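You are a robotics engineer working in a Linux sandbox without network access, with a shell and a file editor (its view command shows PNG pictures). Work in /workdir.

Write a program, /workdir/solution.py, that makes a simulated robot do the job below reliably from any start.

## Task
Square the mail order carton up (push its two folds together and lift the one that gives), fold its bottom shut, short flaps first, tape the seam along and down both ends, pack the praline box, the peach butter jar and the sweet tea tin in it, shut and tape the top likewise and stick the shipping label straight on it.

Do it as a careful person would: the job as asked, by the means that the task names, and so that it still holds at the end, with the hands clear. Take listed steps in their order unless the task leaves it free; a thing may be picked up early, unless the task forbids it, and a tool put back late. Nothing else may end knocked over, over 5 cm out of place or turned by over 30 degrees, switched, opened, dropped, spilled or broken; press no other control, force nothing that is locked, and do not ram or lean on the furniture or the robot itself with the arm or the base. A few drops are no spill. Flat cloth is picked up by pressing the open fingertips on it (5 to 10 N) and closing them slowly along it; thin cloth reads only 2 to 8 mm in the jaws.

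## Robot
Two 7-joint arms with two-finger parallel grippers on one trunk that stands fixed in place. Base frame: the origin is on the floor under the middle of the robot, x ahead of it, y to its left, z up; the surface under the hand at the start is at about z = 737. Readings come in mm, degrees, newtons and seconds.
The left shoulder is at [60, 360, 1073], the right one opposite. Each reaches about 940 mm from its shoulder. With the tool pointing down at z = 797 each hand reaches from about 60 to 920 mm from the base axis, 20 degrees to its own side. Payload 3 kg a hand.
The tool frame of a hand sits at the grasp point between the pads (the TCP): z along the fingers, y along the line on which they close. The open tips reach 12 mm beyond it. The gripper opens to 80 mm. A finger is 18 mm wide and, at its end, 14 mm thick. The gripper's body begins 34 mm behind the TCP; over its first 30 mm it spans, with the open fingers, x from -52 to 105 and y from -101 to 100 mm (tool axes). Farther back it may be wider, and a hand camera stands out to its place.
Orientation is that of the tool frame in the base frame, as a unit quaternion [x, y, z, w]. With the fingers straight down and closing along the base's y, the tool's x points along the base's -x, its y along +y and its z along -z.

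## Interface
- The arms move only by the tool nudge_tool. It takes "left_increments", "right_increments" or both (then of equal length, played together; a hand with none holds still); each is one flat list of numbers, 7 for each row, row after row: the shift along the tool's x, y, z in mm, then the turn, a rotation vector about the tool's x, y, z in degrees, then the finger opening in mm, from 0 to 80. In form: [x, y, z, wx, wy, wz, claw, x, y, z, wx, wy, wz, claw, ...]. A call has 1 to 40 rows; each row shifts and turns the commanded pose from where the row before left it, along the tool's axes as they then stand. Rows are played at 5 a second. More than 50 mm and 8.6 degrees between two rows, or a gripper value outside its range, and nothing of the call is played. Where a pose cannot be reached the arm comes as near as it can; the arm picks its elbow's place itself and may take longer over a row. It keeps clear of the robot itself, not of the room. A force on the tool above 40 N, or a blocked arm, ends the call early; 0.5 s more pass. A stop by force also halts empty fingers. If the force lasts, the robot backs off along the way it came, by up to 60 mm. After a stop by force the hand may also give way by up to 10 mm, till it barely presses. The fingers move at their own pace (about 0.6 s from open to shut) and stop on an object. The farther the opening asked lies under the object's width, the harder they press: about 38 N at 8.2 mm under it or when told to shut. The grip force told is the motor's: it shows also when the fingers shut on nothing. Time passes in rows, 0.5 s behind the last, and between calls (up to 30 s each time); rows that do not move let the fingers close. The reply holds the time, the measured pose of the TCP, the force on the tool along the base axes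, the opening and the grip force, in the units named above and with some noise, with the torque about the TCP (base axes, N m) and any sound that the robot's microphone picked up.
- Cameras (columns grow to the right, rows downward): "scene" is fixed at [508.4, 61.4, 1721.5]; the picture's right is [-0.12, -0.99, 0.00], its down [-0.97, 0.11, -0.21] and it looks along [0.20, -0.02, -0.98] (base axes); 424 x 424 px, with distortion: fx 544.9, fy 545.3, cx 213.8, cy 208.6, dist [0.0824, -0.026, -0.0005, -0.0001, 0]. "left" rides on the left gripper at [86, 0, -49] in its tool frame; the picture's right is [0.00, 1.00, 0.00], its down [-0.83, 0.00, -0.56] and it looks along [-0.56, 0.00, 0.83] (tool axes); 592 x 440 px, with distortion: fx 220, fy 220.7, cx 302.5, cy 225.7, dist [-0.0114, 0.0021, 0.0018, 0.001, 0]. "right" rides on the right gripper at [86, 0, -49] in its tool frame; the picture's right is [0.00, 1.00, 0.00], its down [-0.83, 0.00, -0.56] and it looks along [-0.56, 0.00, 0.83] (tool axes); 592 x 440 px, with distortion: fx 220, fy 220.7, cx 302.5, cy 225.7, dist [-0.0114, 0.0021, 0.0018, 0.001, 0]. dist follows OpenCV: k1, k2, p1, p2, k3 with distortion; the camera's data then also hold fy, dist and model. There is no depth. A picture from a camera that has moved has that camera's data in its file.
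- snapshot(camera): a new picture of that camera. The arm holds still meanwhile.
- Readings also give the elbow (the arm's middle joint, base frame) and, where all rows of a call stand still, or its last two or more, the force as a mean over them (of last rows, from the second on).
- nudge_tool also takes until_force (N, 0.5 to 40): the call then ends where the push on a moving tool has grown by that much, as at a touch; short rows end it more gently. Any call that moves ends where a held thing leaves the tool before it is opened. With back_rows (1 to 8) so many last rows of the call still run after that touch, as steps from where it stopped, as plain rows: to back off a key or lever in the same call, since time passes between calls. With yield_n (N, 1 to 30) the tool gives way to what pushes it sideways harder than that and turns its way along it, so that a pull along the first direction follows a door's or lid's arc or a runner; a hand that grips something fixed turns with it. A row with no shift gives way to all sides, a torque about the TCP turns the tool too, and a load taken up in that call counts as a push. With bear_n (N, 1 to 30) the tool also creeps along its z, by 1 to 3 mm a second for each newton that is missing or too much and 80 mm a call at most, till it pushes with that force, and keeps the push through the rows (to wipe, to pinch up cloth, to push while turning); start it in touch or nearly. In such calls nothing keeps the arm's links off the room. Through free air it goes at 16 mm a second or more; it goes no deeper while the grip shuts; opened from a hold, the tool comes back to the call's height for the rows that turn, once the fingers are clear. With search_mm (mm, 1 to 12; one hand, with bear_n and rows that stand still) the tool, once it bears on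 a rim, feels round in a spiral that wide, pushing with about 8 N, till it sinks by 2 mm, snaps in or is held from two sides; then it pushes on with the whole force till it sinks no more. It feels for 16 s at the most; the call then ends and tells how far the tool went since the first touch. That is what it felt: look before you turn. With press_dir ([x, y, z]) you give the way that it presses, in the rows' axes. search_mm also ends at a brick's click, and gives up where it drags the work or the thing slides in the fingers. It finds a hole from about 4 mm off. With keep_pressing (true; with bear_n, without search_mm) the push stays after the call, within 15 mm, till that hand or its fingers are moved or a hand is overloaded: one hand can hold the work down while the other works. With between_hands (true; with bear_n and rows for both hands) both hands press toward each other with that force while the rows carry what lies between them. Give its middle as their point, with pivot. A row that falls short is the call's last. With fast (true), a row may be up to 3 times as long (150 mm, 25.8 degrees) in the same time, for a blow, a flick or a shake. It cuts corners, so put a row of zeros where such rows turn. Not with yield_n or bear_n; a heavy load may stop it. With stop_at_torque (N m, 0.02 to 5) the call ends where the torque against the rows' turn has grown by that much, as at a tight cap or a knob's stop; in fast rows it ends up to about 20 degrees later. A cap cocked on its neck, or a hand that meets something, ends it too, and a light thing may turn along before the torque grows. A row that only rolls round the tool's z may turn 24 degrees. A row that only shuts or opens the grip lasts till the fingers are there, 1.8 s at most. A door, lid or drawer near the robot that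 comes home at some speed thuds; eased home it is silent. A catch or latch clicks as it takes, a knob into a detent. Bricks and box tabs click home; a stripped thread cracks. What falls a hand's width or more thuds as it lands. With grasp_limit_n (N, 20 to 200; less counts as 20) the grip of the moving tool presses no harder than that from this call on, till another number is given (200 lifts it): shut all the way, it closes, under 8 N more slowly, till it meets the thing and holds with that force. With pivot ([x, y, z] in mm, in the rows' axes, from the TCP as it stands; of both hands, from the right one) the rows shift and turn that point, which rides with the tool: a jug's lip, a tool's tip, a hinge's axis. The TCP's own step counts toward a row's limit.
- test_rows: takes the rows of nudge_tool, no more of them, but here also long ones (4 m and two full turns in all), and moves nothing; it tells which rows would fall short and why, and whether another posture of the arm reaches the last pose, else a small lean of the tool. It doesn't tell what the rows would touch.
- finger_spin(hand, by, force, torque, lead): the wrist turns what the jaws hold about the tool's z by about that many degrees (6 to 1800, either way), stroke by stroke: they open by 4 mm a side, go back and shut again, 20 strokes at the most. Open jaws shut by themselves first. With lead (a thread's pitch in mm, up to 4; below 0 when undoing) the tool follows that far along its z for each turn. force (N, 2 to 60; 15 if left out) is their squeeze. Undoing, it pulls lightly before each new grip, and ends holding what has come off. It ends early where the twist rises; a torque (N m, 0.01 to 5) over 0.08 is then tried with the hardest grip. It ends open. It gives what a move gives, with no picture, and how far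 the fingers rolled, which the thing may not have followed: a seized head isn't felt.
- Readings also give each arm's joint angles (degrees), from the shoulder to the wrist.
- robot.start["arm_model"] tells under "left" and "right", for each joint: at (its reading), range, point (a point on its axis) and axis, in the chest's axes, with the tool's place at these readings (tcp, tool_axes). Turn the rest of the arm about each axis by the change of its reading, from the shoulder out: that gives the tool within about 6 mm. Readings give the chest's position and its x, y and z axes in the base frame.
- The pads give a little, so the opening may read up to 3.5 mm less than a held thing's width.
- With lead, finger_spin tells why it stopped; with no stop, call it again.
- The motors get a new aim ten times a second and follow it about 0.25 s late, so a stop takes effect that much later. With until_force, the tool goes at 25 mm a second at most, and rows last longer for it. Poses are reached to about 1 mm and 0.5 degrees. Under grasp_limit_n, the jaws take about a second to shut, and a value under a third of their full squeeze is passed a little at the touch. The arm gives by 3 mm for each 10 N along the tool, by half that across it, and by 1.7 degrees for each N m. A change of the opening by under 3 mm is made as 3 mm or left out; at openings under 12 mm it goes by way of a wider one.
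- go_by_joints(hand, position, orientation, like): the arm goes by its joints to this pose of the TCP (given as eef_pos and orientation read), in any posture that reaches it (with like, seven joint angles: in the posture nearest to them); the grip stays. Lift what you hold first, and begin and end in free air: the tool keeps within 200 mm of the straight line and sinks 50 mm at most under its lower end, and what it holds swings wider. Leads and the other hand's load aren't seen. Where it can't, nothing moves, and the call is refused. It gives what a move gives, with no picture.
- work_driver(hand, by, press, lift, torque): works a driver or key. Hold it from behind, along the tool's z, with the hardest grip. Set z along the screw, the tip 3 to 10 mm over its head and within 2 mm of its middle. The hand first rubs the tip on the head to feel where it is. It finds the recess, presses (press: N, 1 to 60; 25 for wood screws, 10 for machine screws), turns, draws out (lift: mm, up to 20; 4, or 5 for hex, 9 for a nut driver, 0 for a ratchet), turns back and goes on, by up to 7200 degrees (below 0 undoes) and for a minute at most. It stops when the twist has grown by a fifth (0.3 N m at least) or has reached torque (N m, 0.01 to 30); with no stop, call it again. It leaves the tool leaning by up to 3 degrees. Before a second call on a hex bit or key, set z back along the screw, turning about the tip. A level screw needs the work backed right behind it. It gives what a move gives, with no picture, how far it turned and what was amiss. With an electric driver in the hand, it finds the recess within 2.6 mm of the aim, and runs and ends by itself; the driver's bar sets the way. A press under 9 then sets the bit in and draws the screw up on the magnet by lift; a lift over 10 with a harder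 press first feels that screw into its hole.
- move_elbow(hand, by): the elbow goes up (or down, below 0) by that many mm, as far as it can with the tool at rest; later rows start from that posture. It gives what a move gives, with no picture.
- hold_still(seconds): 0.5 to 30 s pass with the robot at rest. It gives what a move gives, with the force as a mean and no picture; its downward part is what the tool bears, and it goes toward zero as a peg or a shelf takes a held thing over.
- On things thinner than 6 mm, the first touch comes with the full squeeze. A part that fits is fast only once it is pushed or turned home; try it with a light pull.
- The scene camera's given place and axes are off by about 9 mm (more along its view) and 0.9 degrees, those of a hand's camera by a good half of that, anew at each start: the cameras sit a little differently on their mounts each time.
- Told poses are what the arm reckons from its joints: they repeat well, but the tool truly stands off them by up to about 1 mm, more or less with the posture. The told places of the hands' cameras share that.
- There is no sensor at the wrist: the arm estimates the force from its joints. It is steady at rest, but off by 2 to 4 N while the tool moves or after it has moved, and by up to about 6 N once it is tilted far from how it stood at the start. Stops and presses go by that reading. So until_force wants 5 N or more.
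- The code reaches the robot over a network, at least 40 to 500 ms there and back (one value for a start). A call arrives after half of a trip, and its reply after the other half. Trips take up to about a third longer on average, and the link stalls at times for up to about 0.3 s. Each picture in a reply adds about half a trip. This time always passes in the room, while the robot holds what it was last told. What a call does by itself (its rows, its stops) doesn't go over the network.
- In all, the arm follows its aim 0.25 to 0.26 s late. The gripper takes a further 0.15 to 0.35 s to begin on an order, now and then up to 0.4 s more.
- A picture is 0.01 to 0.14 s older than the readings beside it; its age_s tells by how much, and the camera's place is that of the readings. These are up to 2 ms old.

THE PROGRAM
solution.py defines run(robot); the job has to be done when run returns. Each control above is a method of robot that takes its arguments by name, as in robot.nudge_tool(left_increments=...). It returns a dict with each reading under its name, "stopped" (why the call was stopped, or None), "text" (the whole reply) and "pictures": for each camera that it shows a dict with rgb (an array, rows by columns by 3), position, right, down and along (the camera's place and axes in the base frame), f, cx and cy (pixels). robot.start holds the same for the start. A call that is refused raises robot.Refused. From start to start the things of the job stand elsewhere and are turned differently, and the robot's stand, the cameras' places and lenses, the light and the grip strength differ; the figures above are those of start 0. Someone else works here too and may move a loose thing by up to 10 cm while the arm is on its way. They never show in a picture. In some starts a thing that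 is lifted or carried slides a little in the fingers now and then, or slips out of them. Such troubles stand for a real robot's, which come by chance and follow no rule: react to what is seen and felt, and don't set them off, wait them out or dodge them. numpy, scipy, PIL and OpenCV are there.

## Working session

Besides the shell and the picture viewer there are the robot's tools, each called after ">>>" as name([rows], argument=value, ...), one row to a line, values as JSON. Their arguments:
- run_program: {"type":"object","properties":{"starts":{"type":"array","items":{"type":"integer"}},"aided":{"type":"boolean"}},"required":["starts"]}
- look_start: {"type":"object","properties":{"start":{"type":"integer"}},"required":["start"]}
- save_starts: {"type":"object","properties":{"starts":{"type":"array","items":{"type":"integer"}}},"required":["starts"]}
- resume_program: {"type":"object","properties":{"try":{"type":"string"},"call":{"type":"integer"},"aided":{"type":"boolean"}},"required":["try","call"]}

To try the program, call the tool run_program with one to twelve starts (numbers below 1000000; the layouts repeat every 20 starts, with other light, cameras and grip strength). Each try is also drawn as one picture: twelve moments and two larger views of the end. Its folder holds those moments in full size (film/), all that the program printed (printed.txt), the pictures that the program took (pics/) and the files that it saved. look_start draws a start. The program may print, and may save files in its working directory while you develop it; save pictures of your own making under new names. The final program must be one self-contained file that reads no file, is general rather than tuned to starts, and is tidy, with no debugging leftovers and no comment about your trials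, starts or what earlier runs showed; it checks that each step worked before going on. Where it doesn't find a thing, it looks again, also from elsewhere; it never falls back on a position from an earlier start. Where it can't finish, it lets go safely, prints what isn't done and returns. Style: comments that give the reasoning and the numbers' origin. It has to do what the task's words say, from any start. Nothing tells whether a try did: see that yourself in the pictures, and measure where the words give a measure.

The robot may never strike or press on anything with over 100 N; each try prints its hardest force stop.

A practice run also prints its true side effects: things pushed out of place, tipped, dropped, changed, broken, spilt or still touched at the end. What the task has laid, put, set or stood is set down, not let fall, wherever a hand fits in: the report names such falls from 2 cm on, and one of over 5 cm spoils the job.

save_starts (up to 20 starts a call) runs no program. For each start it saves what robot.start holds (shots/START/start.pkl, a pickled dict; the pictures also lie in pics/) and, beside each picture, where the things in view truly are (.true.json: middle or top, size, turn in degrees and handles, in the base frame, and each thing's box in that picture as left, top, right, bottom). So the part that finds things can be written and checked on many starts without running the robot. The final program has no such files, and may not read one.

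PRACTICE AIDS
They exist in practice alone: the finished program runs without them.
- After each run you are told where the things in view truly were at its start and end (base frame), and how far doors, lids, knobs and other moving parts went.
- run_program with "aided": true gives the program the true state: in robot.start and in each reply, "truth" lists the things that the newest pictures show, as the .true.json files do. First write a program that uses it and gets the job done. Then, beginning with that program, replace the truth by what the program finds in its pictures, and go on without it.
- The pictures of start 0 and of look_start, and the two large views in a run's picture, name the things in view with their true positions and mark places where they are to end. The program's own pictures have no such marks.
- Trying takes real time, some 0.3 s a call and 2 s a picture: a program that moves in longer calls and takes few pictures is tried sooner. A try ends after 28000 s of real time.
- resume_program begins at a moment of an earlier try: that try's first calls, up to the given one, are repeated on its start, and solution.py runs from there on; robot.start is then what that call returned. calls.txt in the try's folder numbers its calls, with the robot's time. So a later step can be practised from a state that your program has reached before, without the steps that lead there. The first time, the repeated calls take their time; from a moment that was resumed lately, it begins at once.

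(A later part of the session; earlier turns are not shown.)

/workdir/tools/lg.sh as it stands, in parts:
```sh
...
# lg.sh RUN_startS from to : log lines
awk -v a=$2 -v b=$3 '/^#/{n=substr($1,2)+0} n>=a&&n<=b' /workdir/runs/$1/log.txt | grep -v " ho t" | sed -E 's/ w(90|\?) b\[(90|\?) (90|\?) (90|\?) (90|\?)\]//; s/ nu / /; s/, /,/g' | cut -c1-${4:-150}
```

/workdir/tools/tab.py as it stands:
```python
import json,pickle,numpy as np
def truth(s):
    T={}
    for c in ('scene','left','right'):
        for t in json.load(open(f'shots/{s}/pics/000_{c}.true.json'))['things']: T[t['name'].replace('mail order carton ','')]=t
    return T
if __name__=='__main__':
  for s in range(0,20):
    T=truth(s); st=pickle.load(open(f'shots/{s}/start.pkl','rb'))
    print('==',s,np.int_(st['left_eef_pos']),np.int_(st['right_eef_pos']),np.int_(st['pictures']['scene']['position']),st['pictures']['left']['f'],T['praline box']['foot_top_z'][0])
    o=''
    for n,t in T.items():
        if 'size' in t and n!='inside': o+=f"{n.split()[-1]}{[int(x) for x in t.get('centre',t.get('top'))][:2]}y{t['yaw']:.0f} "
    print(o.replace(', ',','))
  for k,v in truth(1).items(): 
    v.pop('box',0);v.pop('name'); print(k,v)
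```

```bash
cd /workdir; cat tools/mock.py; cat tools/mock2.py; cat tools/ed.py; cat tools/build.py; cat tools/qs.py; cat tools/joints.py; nproc
```

```text
"""kinematic stand-in: checks reach only"""
import sys,pickle,json,os,numpy as np
from scipy.spatial.transform import Rotation as Rot
sys.path.insert(0,'/workdir/tools')
def rodr(a,t):
    K=np.array([[0,-a[2],a[1]],[a[2],0,-a[0]],[-a[1],a[0],0]]); return np.eye(3)+np.sin(t)*K+(1-np.cos(t))*K@K
class Arm:
    def __init__(s,m):
        s.at=np.radians(m['at']); s.ax=np.array(m['axis']); s.ax/=np.linalg.norm(s.ax,axis=1)[:,None]; s.pt=np.array(m['point'])+[0,0,1073.]
        s.lo,s.hi=np.radians(m['range']).T; s.tcp=np.array(m['tcp'])+[0,0,1073.]; s.R=Rot.from_matrix(np.array(m['tool_axes']).T).as_matrix()
    def fk(s,q):
        R=np.eye(3); t=np.zeros(3); A=[];P=[]
        for i in range(7):
            A.append(R@s.ax[i]); P.append(R@s.pt[i]+t); Q=rodr(s.ax[i],q[i]-s.at[i]); t=t+R@(s.pt[i]-Q@s.pt[i]); R=R@Q
        return R@s.tcp+t,R@s.R,np.array(A),np.array(P)
    def ik(s,q,p,R,it=25,null=.04):
        q=q.copy()
        for k in range(it):
            x,Q,A,P=s.fk(q); e=np.r_[(p-x)/300,Rot.from_matrix(R@Q.T).as_rotvec()]
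            if k>2 and np.linalg.norm(e)<1e-4: break
            J=np.vstack([np.cross(A,x-P).T/300,A.T])
            m=np.minimum(q-s.lo,s.hi-q); w=np.clip(m/.25,.01,1); Jp=(w[:,None]*J.T)@np.linalg.inv((J*w)@J.T+1e-4*np.eye(6))
            dq=Jp@e
            if k<2:
                g=np.exp(-(q-s.lo)/.3)-np.exp(-(s.hi-q)/.3); g[2]-=.15*q[2]; dq+=null*(np.eye(7)-np.linalg.pinv(J)@J)@g*4
            dq*=min(1,.3/abs(dq).max()) if abs(dq).max()>0 else 1
            q=np.clip(q+dq,s.lo,s.hi); q[3]=max(q[3],np.radians(27))
        x,Q,A,P=s.fk(q); return q,np.linalg.norm(p-x),np.degrees(Rot.from_matrix(R@Q.T).magnitude())
ST=pickle.load(open('/workdir/shots/0/start.pkl','rb')); ARM={h:Arm(ST['arm_model'][h]) for h in('left','right')}
class Mock:
    class Refused(Exception): pass
    def __init__(s,start):
        s.start=start; s.q={h:np.radians(start[h+'_joint angles']) for h in ARM}; s.w={h:start[h+'_grip_width'] for h in ARM}; s.t=0
        s.cmd={h:(np.array(start[h+'_eef_pos']),Rot.from_quat(start[h+'_orientation']).as_matrix()) for h in ARM}
    def reply(s,**k):
        r=dict(stopped=None,time_s=round(s.t,1),text='',truth=s.start.get('truth',[]),pictures=s.start.get('pictures',{}),**k)
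        for h in ARM:
            p,R=s.cmd[h]
            r.update({h+'_eef_pos':p.tolist(),h+'_orientation':Rot.from_matrix(R).as_quat().tolist(),h+'_contact_force':[0,0,0],h+'_ft_torque':[0,0,0],h+'_grip_width':s.w[h],h+'_grip_force':0,h+'_joint angles':np.round(np.degrees(s.q[h])).tolist(),h+'_elbow':ARM[h].fk(s.q[h])[3][3].tolist()})
        return r
    def nudge_tool(s,**k):
        ex={}
        for h in ARM:
            rows=np.reshape(k.get(h+'_increments',[]),(-1,7))
            for i,r in enumerate(rows):
                assert np.linalg.norm(r[:3])<=50 and np.linalg.norm(r[3:6])<=8.6
                p,R=s.cmd[h]; p=p+R@r[:3]; R=R@Rot.from_rotvec(np.radians(r[3:6])).as_matrix(); s.cmd[h]=(p,R); s.w[h]=r[6]
                s.q[h],e,a=ARM[h].ik(s.q[h],p,R)
                if e>2 or a>1: ex[h+' MOCK short']=f'row {i} {e:.0f}mm {a:.0f}deg'
            if len(rows): n=len(rows)
        s.t+=n*.2+.7
        return s.reply(**ex)
    def go_by_joints(s,hand,position,orientation,like=None):
        p=np.array(position); R=Rot.from_quat(orientation).as_matrix()
        s.q[hand],e,a=ARM[hand].ik(np.radians(like) if like else s.q[hand],p,R,200); s.cmd[hand]=(p,R)
        return s.reply(**({'MOCK short':e} if e>2 or a>1 else {}))
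    def snapshot(s,camera): return s.reply()
    def hold_still(s,seconds): return s.reply()
    def move_elbow(s,hand,by):
        A=ARM[hand]; q=s.q[hand]; p,R=s.cmd[hand]; z0=A.fk(q)[3][3][2]
        for i in range(200):
            x,Q,Ax,P=A.fk(q); J=np.vstack([np.cross(Ax,x-P).T/300,Ax.T]); n=np.linalg.svd(J)[2][-1]*.03
            if (A.fk(q+n)[3][3][2]-P[3][2])*by<0: n=-n
            q2=A.ik(q+n,p,R,null=0)[0]; z=A.fk(q2)[3][3][2]
            if (z-P[3][2])*np.sign(by)<.05 or abs(z-z0)>abs(by): break
            q=q2
        s.q[hand]=q; return s.reply()
if __name__=='__main__':
    os.chdir('/workdir')
    if len(sys.argv)>2:
        H=pickle.load(open(f'runs/{sys.argv[1]}/hist.pkl','rb')); calls={int(l.split()[0]):float(l.split()[1]) for l in open(f'runs/{sys.argv[1]}/calls.txt')}
        t=calls[int(sys.argv[2])]; st=[r for g,r in H if r['time_s']<=t+.06][-1]
    else:
        from tab import truth
        n=int(sys.argv[1])%20; st=pickle.load(open(f'shots/{n}/start.pkl','rb')); st['truth']=list(truth(n).values())
    src=open('solution.py').read(); os.chdir('tmp'); G={'MOCK':True}; exec(compile(src,'/workdir/solution.py','exec'),G)
    def note(s,tag,hs=None):
        ex={k:v for k,v in s.last.items() if 'MOCK' in k}
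        m=min(np.degrees(np.minimum(s.r.q[h]-ARM[h].lo,ARM[h].hi-s.r.q[h])).min() for h in ARM)
        if ex or m<8 or os.environ.get('V'): print(s.n,tag,*[np.int_(s.last[h+'_joint angles']).tolist() for h in ARM],ex or '')
    G['Bot'].note=note
    m=Mock(st); G['run'](m); print('mock done',round(m.t))
"""kinematic dry run of solution.py (dev build) with ideal perception: reach and collisions"""
import sys,os,pickle,glob,numpy as np,types
sys.path.insert(0,'/workdir/tools'); os.chdir('/workdir')
from mock import Mock,ARM,Rot
from tab import truth
EDGE={0:(557.8,-22,-4.1),1:(544.7,-145,-3.5),2:(575.4,230,-3.4),3:(577.4,-55,3.2),4:(524.7,-52,4.9),5:(529.8,-97,1),6:(519.7,-54,-5.4),7:(537.2,-27,6.9),8:(532.2,46,-3.7),9:(507.3,16,1.2)}
GUN={1:(739,-444,6),2:(851,-313,-7),4:(744,-413,9),6:(774,-472,-3),15:(800,-380,5)}
if os.path.exists('tmp/edges.pkl'): e,g=pickle.load(open('tmp/edges.pkl','rb')); EDGE.update(e); GUN.update(g)
def one(n):
    os.chdir('/workdir'); st=pickle.load(open(f'shots/{n}/start.pkl','rb')); T=truth(n); out=[]; seen=set()
    src=open('solution.py').read(); os.makedirs(f'tmp/m{n}',exist_ok=True); os.chdir(f'tmp/m{n}'); G={}; exec(compile(src,'/workdir/solution.py','exec'),G)
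    import traceback
    def where(): return next((f'{x.name}:{x.lineno}' for x in traceback.extract_stack()[::-1] if hasattr(G['Job'],x.name)),'')
    def note(k,v):
        if k not in seen: seen.add(k); out.append(f'{k} {v}')
    J=[]
    class M(Mock):
        def nudge_tool(s,**k):
            rows={h:np.reshape(k.get(h+'_increments',[]),(-1,7)) for h in ARM}; job=J[0]
            for h in ARM:
                for i,r in enumerate(rows[h]):
                    assert np.linalg.norm(r[:3])<=50 and np.linalg.norm(r[3:6])<=8.6
                    p,R=s.cmd[h]; p=p+R@r[:3]; R=R@Rot.from_rotvec(np.radians(r[3:6])).as_matrix(); s.cmd[h]=(p,R); s.w[h]=r[6]
                    s.q[h],e,a=ARM[h].ik(s.q[h],p,R)
                    if e>2 or a>1: note(f'SHORT {where()} {h}',f'{e:.0f}mm {a:.0f}d q{np.int_(np.degrees(s.q[h])).tolist()}')
                    if job.gun.place is not None and p[2]<job.table_z+190:
                        P=p+G['HAND_BODY']@R.T
                        if P[:,2].min()<job.table_z+80:
                            for t in job.on_table:
                                g=min(x.gap(P) for x in t.solids()) if not(t is job.gun and where()[:4] in('take','tape','put_')) else 9
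                                if g<0: note(f'HIT {where()} {h} {t.name}',f'{g:.0f}')
                            L=job.edge.local(P)
                            if ((L[:,0]>-2)&(L[:,2]<2)).any(): note(f'TABLE {where()} {h}','')
            s.t+=max(map(len,rows.values()))*.2+.7
            return s.reply()
        def test_rows(s,**k):
            (key,rows),=k.items(); h=key.split('_')[0]; p,R=s.cmd[h]; q=s.q[h]
            for r in np.reshape(rows,(-1,7)):
                for f in np.linspace(0,1,8)[1:]: q,e,a=ARM[h].ik(q,p+R@r[:3]*f,R@Rot.from_rotvec(np.radians(r[3:6])*f).as_matrix())
                p=p+R@r[:3]; R=R@Rot.from_rotvec(np.radians(r[3:6])).as_matrix()
                if e>2 or a>1: return {h+' hand would fall short':1,'text':'short'}
            return {}
    def hook(G,job):
        J.append(job); Place=G['Place']; z=T['praline box']['foot_top_z'][0]
        P=lambda k,d=0:Place([*T[k]['centre'][:2],z],T[k]['yaw']+d)
        if n==0: T['mail order carton']=dict(centre=[734,2],yaw=-108)
        c=P('mail order carton',90); e=EDGE.get(n,(c.origin[0]-155,c.origin[1],0))
        known={job.praline.shape:P('praline box'),job.tin.shape:P('sweet tea tin'),job.jar.shape:P('peach butter jar'),job.label.shape:P('shipping label',90),G['FLAT_CARTON']:c.shifted(0,-70),G['TABLE_EDGE']:Place([e[0],e[1],z],e[2]),
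               job.gun.shape:P('red tape gun') if 'red tape gun' in T else Place([*GUN[n][:2],z],GUN[n][2])}
        def find(s,*a,**k):
            for t in job.on_table:
                if t.shape is s and t.place is not None: return t.place,1
            return known[s],1
        G['Shape'].find=find; G['Shape'].lies_at=lambda *a:True; G['calibrate']=lambda *a:job.arms.mounts
        G['Carton'].fitted=G['Tube'].fitted=lambda s,*a:(s,1)
        G['Tube'].fitted=lambda s,*a:(G['Tube'](s,89) if s.angle>80 else s,1)
        class V:
            index=0
            def tint(s,c): return None
            def sample(s,m,p): return 1.0*(p[...,1]<c.origin[1]+430)*(p[...,1]>c.origin[1]-650)
        G['Arms'].picture=lambda s,h:V()
        lag=G['Arms'].lag; G['Arms'].lag=lambda s,h:np.array([0,7.*h,0]) if 'turn_over' in where() else lag(s,h); G['Carton'].contains=lambda s,p:'pack_good' in where(); G['Arms'].press=lambda s,h,p,d:s.move({h:p})
        grip=G['Arms'].grip
        def g(s,h,*a):
            grip(s,h,*a); s.held[h]=0; return True
        G['Arms'].grip=g
        sa=G['Job'].set_aside
        def f(s,good,*a):
            p=good.place; sa(s,good,*a); out.append(f'aside {good.name[-3:]} {np.int_(good.place.origin-p.origin)[:2].tolist()} {good.place.yaw-p.yaw:.0f}')
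        G['Job'].set_aside=f
        if os.path.exists('/workdir/tools/mockextra.py'): exec(open('/workdir/tools/mockextra.py').read(),dict(G=G,job=job,np=np))
    G['MOCK']=hook; m=M(st); G['run'](m); job=J[0]
    end=[l for l in open('log.txt') if l.startswith('==')][-1].strip()
    out=[o for o in out if 'aside' not in o or os.environ.get('ASIDE')]; out=list({o.split(':')[0]:o for o in out[::-1]}.values())[::-1][:9]; return f"L{n} spot {np.int_(job.spot.origin[:2]).tolist() if job.spot else ''} t{m.t:.0f} {end} | "+'; '.join(out).replace(', ',',')
if __name__=='__main__':
    from multiprocessing import Pool
    for o in Pool(2).imap(one,[int(a) for a in sys.argv[1:]] or range(20)): print(o,flush=True)
"""tiny edit helper: sub(file, old, new)"""
import glob
def sub(old,new,n=1):
    hit=[f for f in glob.glob('/workdir/prog/*.py') if old in open(f).read()]
    assert len(hit)==1,(hit,old[:60]); s=open(hit[0]).read(); assert n==0 or s.count(old)==n,(s.count(old),old[:60]); open(hit[0],'w').write(s.replace(old,new))
def method(name,new,indent=4):
    """replace a whole def (up to the next line with the same or less indentation)"""
    import re
    head='\n'+' '*indent+f'def {name}('
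    hit=[f for f in glob.glob('/workdir/prog/[0-9]*.py') if head in open(f).read()]; assert len(hit)==1,(name,hit)
    s=open(hit[0]).read(); assert s.count(head)==1,name; a=s.index(head)+1
    m=re.search(r'\n+(?= {0,%d}[^ \n])|\n*\Z'%indent,s[a:]); open(hit[0],'w').write(s[:a]+new.strip('\n')+s[a+m.start():])
"""build.py [final] [last=N] [cheat=1] [resume=RUN:STAGE]"""
import sys,glob,pickle,zlib,base64
A=dict(a.split('=') if '=' in a else (a,1) for a in sys.argv[1:])
src=''.join(open(f).read() for f in sorted(glob.glob('/workdir/prog/[0-9]*.py')))
if 'final' not in A:
    R=None
    if 'resume' in A:
        run,st=A['resume'].split(':'); s=pickle.load(open(f'/workdir/runs/{run}/dev.pkl','rb'))['stages'][int(st)]; print('resume',run,'call',s[1]); R=base64.b64encode(zlib.compress(pickle.dumps(s))).decode()
    src+=open('/workdir/prog/dev.py').read()+f"MOCK=None; LAST={A.get('last',99)}; CHEAT={A.get('cheat',0)}; RESUME={R!r}\n"
    if 'extra' in A: src+=open(A['extra']).read()
open('/workdir/solution.py','w').write(src)
"""qs.py RUNGLOB hand regex [n]: joint angles at calls"""
import sys,glob,pickle,re,numpy as np
h={'l':'left','r':'right'}[sys.argv[2]]
for d in sorted(glob.glob(f'/workdir/runs/{sys.argv[1]}')):
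    o=[];last=None
    for n,w,name,r in pickle.load(open(d+'/dev.pkl','rb'))['hist']:
        if 'left_joint angles' in r and re.search(sys.argv[3],w):
            q=np.array(r[h+'_joint angles'])
            if last is None or abs(q-last).max()>8: o.append(w.split(':')[1]+str(np.int_(q).tolist()).replace(' ','')); last=q
    if o: print(d.split('start')[1],*o[:int(sys.argv[4]) if len(sys.argv)>4 else 9])
"""joints.py RUN [margin]: steps at which joints come near their limits"""
import sys,glob,pickle,numpy as np,collections
st=pickle.load(open('/workdir/shots/0/start.pkl','rb')); D=collections.defaultdict(list); M=float(sys.argv[2]) if len(sys.argv)>2 else 18
for d in glob.glob(f'/workdir/runs/{sys.argv[1]}_*'):
    last={}
    for n,w,name,r in pickle.load(open(d+'/dev.pkl','rb'))['hist']:
        if 'left_joint angles' not in r: continue
        for h in('left','right'):
            q=np.array(r[h+'_joint angles']); lim=np.array(st['arm_model'][h]['range']); m=np.minimum(q-lim[:,0],lim[:,1]-q)
            if h not in last or abs(last[h]-q).max()>1: D[w.split(':')[0],h].append((m.min(),m.argmin()+1,d.split('start')[1],w,np.int_(q).tolist()))
            last[h]=q
        if any('out of reach' in k for k in r): break
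for k,v in D.items():
    b=min(v)
    if b[0]<M: print(b[3],k[1][0],f'q{b[1]} {b[0]:.0f}',b[2],str(b[4]).replace(' ',''),len({x[2] for x in v if x[0]<M}),'of',len({x[2] for x in v}))
2
```

```bash
cd /workdir; for d in runs/05[5-9]_start*; do grep -H '!!.*gun.*in hand' $d/log.txt | sed 's/runs\///; s/\/log.txt//; s/red tape gun//' | head -4; done | cut -c1-110; cat tools/inhand.py; cat tools/lg.sh
```

```text
057_start61:!! 445 lay_tape:1431  in hand [-3.3, -1.9, -1.5] tilt 89
057_start62:!! 425 lay_tape:1404  in hand [-0.6, 0.3, -4.3] tilt 83
057_start62:!! 440 lay_tape:1414  in hand [2.1, 13.5, 0.4] tilt 82
057_start62:!! 441 lay_tape:1417  in hand [-14.4, -14.3, 3.0] tilt 86
057_start66:!! 428 lay_tape:1414  in hand [2.0, 14.4, -1.5] tilt 84
057_start66:!! 429 lay_tape:1417  in hand [-13.4, -13.9, 2.5] tilt 87
059_start92:!! 203 tape:1482  in hand [7.2, -0.3, 17.9] tilt 0
059_start92:!! 226 lay_tape:1538  in hand [0.2, 23.6, -2.9] tilt 96
059_start96:!! 232 tape:1482  in hand [5.2, -0.7, 17.5] tilt 1
059_start96:!! 255 lay_tape:1538  in hand [2.7, 24.0, -1.2] tilt 95
import sys,pickle,numpy as np,glob
from scipy.spatial.transform import Rotation as Ro
np.set_printoptions(precision=1,suppress=True)
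for d in sorted(glob.glob(f'/workdir/runs/{sys.argv[1]}_*')):
    H=pickle.load(open(d+'/dev.pkl','rb'))['hist']; o=[]; last=None
    for n,w,name,r in H:
        t=next((t for t in r.get('truth',[]) if 'gun' in t['name']),None)
        if 'right_grip_width' in r and not(18<r['right_grip_width']<26 and r['right_grip_force']>10): last=None; continue
        if t and 'right_eef_pos' in r:
            c=(np.array(t['centre'])-r['right_eef_pos'])@Ro.from_quat(r['right_orientation']).as_matrix()
            if last is None or np.linalg.norm(c-last)>2: o.append(('| ' if last is None else '')+f"{n}:{np.int_(np.round(c)).tolist()}"); last=c
    print(d[-7:],' '.join(o).replace(', ',','),'F',max(r.get('right_grip_force',0) for *_,r in H))
#!/bin/bash
# lg.sh RUN_startS from to : log lines
awk -v a=$2 -v b=$3 '/^#/{n=substr($1,2)+0} n>=a&&n<=b' /workdir/runs/$1/log.txt | grep -v " ho t" | sed -E 's/ w(90|\?) b\[(90|\?) (90|\?) (90|\?) (90|\?)\]//; s/ nu / /; s/, /,/g' | cut -c1-${4:-150}
```

```bash
cd /workdir; for d in runs/05[0-9]_start*; do grep -H '!!.*in hand' $d/log.txt | grep -v gun | sed 's/runs\///; s/\/log.txt//' | head -5; done | cut -c1-100 | head -30; bash tools/lg.sh 059_start92 198 228 130
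```

```text
056_start5:!! 405 stick_label:1462 shipping label in hand [0.8, -32.4, 17.8] tilt 45
056_start5:!! 412 stick_label:1472 shipping label in hand [-0.3, 33.5, -11.7] tilt 0
056_start5:!! 416 stick_label:1480 shipping label in hand [0.3, -39.3, -39.0] tilt 0
056_start5:!! 417 stick_label:1481 shipping label in hand [0.2, 78.2, -5.6] tilt 0
057_start60:!! 465 stick_label:1536 shipping label in hand [-0.3, -39.4, -40.5] tilt 0
057_start60:!! 466 stick_label:1537 shipping label in hand [-0.4, 77.3, -3.6] tilt 0
057_start61:!! 324 pack_good:1489 peach butter jar in hand [1.0, 1.3, 5.8] tilt 6
057_start61:!! 467 stick_label:1518 shipping label in hand [0.1, -31.3, 16.2] tilt 45
057_start61:!! 474 stick_label:1528 shipping label in hand [-0.2, 32.6, -11.5] tilt 0
057_start61:!! 478 stick_label:1536 shipping label in hand [-0.9, -39.0, -39.9] tilt 0
057_start61:!! 479 stick_label:1537 shipping label in hand [-0.3, 77.6, -4.0] tilt 0
057_start66:!! 470 stick_label:1518 shipping label in hand [-0.4, -31.7, 17.2] tilt 45
057_start71:!! 481 stick_label:1536 shipping label in hand [0.3, -39.3, -40.6] tilt 0
057_start71:!! 482 stick_label:1537 shipping label in hand [-0.4, 78.3, -3.4] tilt 0
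059_start84:!! 464 peel_label:1647 shipping label in hand [-0.2, -32.0, 15.0] tilt 45
059_start84:!! 471 stick_label:1686 shipping label in hand [-0.5, 33.3, -11.0] tilt 1
059_start84:!! 475 stick_label:1690 shipping label in hand [-0.4, 77.9, -4.7] tilt 0
059_start88:!! 497 peel_label:1647 shipping label in hand [0.3, -31.3, 16.6] tilt 45
059_start88:!! 504 stick_label:1686 shipping label in hand [-0.1, 32.7, -11.7] tilt 0
059_start88:!! 508 stick_label:1690 shipping label in hand [-0.4, 78.1, -4.6] tilt 0
059_start94:!! 493 stick_label:1690 shipping label in hand [0.8, 78.5, -4.6] tilt 0
059_start95:!! 443 peel_label:1647 shipping label in hand [0.4, -31.0, 15.8] tilt 45
059_start95:!! 450 stick_label:1686 shipping label in hand [0.2, 33.5, -11.3] tilt 0
059_start95:!! 454 stick_label:1690 shipping label in hand [0.3, 77.9, -5.0] tilt 0
#198 take:1061 t383 l[-1,-1,8]F[0,0,12]w51 r[0,1,0]F[0,1,1]w44 t[0 ? 2 1] in[673,-38,901] y4 
  FIT gun [41] [796.5,-416.6,734.8] 13.8 s0.67 err[-2.5,0.2] 0.2 tilt0 0.8s
#201 take:1067 t387 l[-1,-1,8]F[0,0,12]w51 r[0,0,0]F[0,-1,1]w44 t[0 ? 2 1] in[673,-38,901] y4 
#202 take:1067 t389 l[-1,-1,8]F[1,0,12]w51 r[-1,0,0]F[-1,-1,6]w22 t[0 ? 2 1] in[673,-38,901] y4 
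#203 tape:1482 t391 l[0,-1,8]F[0,0,13]w51 r[0,1,0]F[1,0,-5]w22 t[0 ? 2 1] in[673,-38,901] y4 
!! 203 tape:1482 red tape gun in hand [7.2,-0.3,17.9] tilt 0
#204 tape:1484 t394 l[0,-1,8]F[0,0,12]w51 r[0,0,-1]F[2,0,-4]w22 t[0 ? 2 0] in[673,-38,901] y4 
#205 lay_tape:1519 t400 l[0,-1,8]F[0,-1,12]w51 r[-1,0,-1]F[0,-2,-3]w22 t[0 ? 2 1] in[673,-38,901] y4 
#206 lay_tape:1520 t402 l[0,-1,8]F[0,0,12]w51 r[-2,-1,-1]F[-1,0,-3]w22 t[0 ? 2 1] in[673,-38,901] y4 
#207 lay_tape:1521 t403 l[0,-1,8]F[0,0,12]w51 r[-1,0,-1]F[1,0,-5]w22 t[0 ? 2 1] in[673,-38,901] y4 
#208 lay_tape:1521 t404 l[0,-1,8]F[0,0,12]w51 r[-1,0,-2]F[1,0,-4]w22 t[0 ? 2 1] in[673,-38,901] y4 
#209 lay_tape:1521 t405 l[0,-1,8]F[0,0,12]w51 r[-2,-1,-1]F[2,0,-5]w22 t[0 ? 2 1] in[673,-38,901] y4 
#210 lay_tape:1521 t406 l[-1,-1,8]F[0,0,12]w51 r[-1,0,-2]F[3,0,-5]w22 t[0 ? 2 1] in[673,-38,901] y4 
#211 lay_tape:1521 t406 l[-1,-1,8]F[0,0,12]w51 r[0,0,-1]F[5,-1,-5]w22 t[0 ? 2 1] in[673,-38,901] y4 
#212 lay_tape:1521 t407 l[-1,-1,8]F[0,0,12]w51 r[0,0,-2]F[7,-1,-5]w22 t[0 ? 2 1] in[673,-38,901] y4 
#213 lay_tape:1521 t408 l[-1,-1,8]F[0,0,12]w51 r[1,0,-1]F[8,-1,-5]w22 t[0 ? 2 1] in[673,-38,901] y4 
#214 lay_tape:1521 t409 l[-1,-1,8]F[0,0,12]w51 r[1,-1,-1]F[9,0,-4]w22 t[0 ? 2 1] in[673,-38,901] y4 
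#215 lay_tape:1521 t410 l[-1,-1,8]F[-1,0,12]w51 r[0,-1,-1]F[9,-1,-5]w22 t[0 ? 2 1] in[673,-38,901] y4 
#216 lay_tape:1521 t410 l[-1,-1,8]F[0,0,12]w51 r[1,-1,-1]F[9,-1,-6]w22 t[0 ? 2 1] in[673,-38,901] y4 
#217 lay_tape:1521 t411 l[-1,-1,8]F[0,0,12]w51 r[1,-1,-1]F[9,0,-5]w22 t[0 ? 2 1] in[673,-38,901] y4 
#218 lay_tape:1523 t416 l[-1,-2,8]F[-2,0,12]w51 r[1,-1,-1]F[8,1,-4]w23 t[0 ? 2 0] in[672,-38,901] y4 {'heard': 'rip'}
#219 lay_tape:1524 t421 l[-1,-2,8]F[-2,0,12]w51 r[-2,1,-2]F[0,0,-4]w22 t[0 ? 2 0] in[672,-38,901] y4 
#220 lay_tape:1525 t422 l[-1,-2,8]F[-1,0,12]w51 r[-1,0,0]F[0,0,3]w22 t[0 ? 2 0] in[672,-38,901] y4 
#221 lay_tape:1525 t423 l[-1,-2,8]F[-1,0,12]w51 r[-1,0,3]F[1,0,6]w22 t[0 ? 2 0] in[672,-38,901] y4 
#222 lay_tape:1526 t424 l[-1,-1,8]F[-1,0,11]w51 r[-1,0,3]F[2,-2,5]w22 t[0 ? 2 0] in[672,-38,901] y4 
#223 lay_tape:1534 t430 l[0,1,0]F[0,0,0]w80 r[-1,1,3]F[1,-1,7]w22 w90 b[90 90 89 90] t[0 ? 2 0] in[672,-38,901] y4 
#224 lay_tape:1537 t432 l[0,0,4]F[-2,-2,9]w80 r[-1,1,3]F[1,-1,6]w22 w90 b[90 90 89 90] t[0 ? 2 0] in[672,-38,901] y4 
#225 lay_tape:1537 t433 l[0,0,9]F[-5,-2,19]w80 r[-1,0,3]F[1,-1,6]w22 w90 b[90 90 89 90] t[0 ? 2 0] in[672,-38,901] y4 
#226 lay_tape:1538 t441 l[0,0,9]F[-7,-4,18]w79 r[3,-3,7]F[13,-2,10]w41 w90 b[90 90 53 90] t[0 ? 2 0] in[672,-38,901] y4 
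!! 226 lay_tape:1538 red tape gun in hand [0.2,23.6,-2.9] tilt 96
#227 lay_tape:1539 t443 l[0,1,12]F[-3,-1,6]w80 r[205,15,155]F[1,0,0]w0 w90 b[89 89 77 74] t[0 ? 2 -0] in[672,-39,901] y4 {'stopped
== TROUBLE Slipped('it has slipped out of the right hand') ['tape:1485','lay_tape:1539','move:265','call:235']
#228 back_off:984 t445 l[0,0,0]F[-3,-1,6]w80 r[0,0,0]F[1,0,0]w14 w90 b[89 89 77 73] t[0 ? 2 -0] in[672,-39,901] y4 
```

```bash
cd /workdir; export OMP_NUM_THREADS=1; ls tools/mockextra.py; python tools/build.py; time python tools/mock2.py | cut -c1-420
```

```text
L0 spot [662, -24] t765 == DONE | HIT turn_over:1601 left shipping label -1; SHORT peel_label:1655 left 17mm 4d q[-19,35,27,131,0,-33,-109]; SHORT stick_label:1693 left 37mm 10d q[-23,32,28,141,-8,-33,-103]
L1 spot [655, -51] t767 == DONE | SHORT fold_near_top_flap:1430 right 4mm 1d q[28,31,-4,95,-164,-33,105]; SHORT see_box:969 right 77mm 20d q[27,29,-8,84,-164,-33,109]; SHORT crease_short_flap:1307 right 185mm 49d q[19,40,-10,53,-164,-33,113]; SHORT fold_long_top_flaps:1453 right 166mm 44d q[16,36,-4,62,-164,-33,112]; SHORT take:1071 right 177mm 47d q[19,33,-12,64,-164,-33,113]; SHORT tape:1494 right 80mm 25d q[12,71,
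L2 spot [666, -5] t772 == DONE | 
L3 spot [679, -4] t752 == DONE | SHORT peel_label:1655 left 5mm 1d q[41,50,-35,119,0,-33,-57]; SHORT stick_label:1693 left 12mm 3d q[49,42,-40,131,0,-33,-57]
L4 spot [627, -23] t774 == DONE | 
L5 spot [632, 9] t768 == DONE | SHORT fold_near_top_flap:1430 right 5mm 1d q[34,34,-4,92,-164,-33,106]; SHORT see_box:969 right 84mm 22d q[33,31,-9,81,-164,-33,112]; SHORT fold_long_top_flaps:1453 right 157mm 41d q[22,37,-5,63,-164,-33,117]; SHORT take:1071 right 166mm 44d q[27,33,-13,66,-164,-33,119]; SHORT tape:1494 right 62mm 19d q[19,68,-44,71,-117,-33,119]; SHORT lay_tape:1531 right 196mm 59d q[49,63,-84,76,-116
L6 spot [624, -63] t775 == DONE | SHORT fold_near_top_flap:1430 right 12mm 1d q[-137,-10,164,150,-36,-7,-21]
L7 spot [635, 35] t734 == DONE | SHORT square_carton:1254 left 14mm 4d q[-72,-19,108,169,0,-33,-130]; SHORT stand_carton_up:1276 left 51mm 43d q[-76,-91,142,108,82,-33,-209]; SHORT pack_good:1624 left 21mm 11d q[60,61,-84,114,83,74,119]; SHORT peel_label:1655 left 27mm 7d q[36,35,-34,137,0,-33,-66]; SHORT stick_label:1693 left 44mm 12d q[44,32,-38,147,6,-33,-69]
L8 spot [632, -35] t749 == DONE | 
L9 spot [613, -46] t754 == DONE | HIT turn_over:1601 left shipping label -0
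L10 spot [624, -62] t771 == DONE | SHORT peel_label:1655 left 8mm 2d q[21,52,-7,108,0,-33,-82]; SHORT stick_label:1693 left 9mm 2d q[23,36,-8,124,0,-33,-83]
L11 spot [631, -18] t756 == DONE | SHORT fold_near_top_flap:1430 right 8mm 2d q[30,33,-2,94,-164,-33,105]; SHORT see_box:969 right 80mm 21d q[31,28,-9,85,-164,-33,110]; SHORT crease_short_flap:1307 right 171mm 45d q[24,37,-11,59,-164,-33,115]; SHORT fold_long_top_flaps:1453 right 153mm 40d q[20,34,-4,67,-164,-33,114]; SHORT take:1071 right 163mm 43d q[24,31,-13,70,-164,-33,116]; SHORT lay_tape:1531 right 219mm 68d q[
L12 spot [666, -65] t768 == DONE | 
L13 spot [676, 28] t751 == DONE | SHORT peel_label:1655 left 4mm 1d q[20,44,-14,115,0,-33,-77]; SHORT stick_label:1693 left 14mm 4d q[24,35,-16,128,0,-33,-78]
L14 spot [653, -52] t771 == DONE | 
L15 spot [691, -16] t757 == DONE | 
L16 spot [653, -76] t757 == DONE | 
L17 spot [648, -63] t749 == DONE | HIT turn_over:1600 left shipping label -0; SHORT fold_near_top_flap:1430 right 4mm 1d q[25,32,-1,96,-164,-33,103]; SHORT see_box:969 right 78mm 20d q[25,27,-7,87,-164,-33,107]; SHORT crease_short_flap:1307 right 173mm 46d q[19,38,-10,58,-164,-33,111]; SHORT fold_long_top_flaps:1453 right 155mm 41d q[15,34,-4,67,-164,-33,110]; SHORT take:1071 right 166mm 44d q[19,32,-12,69,-164,-33,1
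L18 spot [674, -36] t777 == DONE | SHORT peel_label:1655 left 10mm 3d q[6,44,6,116,0,-33,-95]; SHORT stick_label:1693 left 21mm 5d q[4,35,7,128,0,-33,-95]
L19 spot [644, -29] t743 == DONE | SHORT peel_label:1659 left 2mm 1d q[54,47,-40,124,0,-33,-54]ls: cannot access 'tools/mockextra.py': No such file or directory

real	1m3.140s
user	2m1.661s
sys	0m0.568s
```

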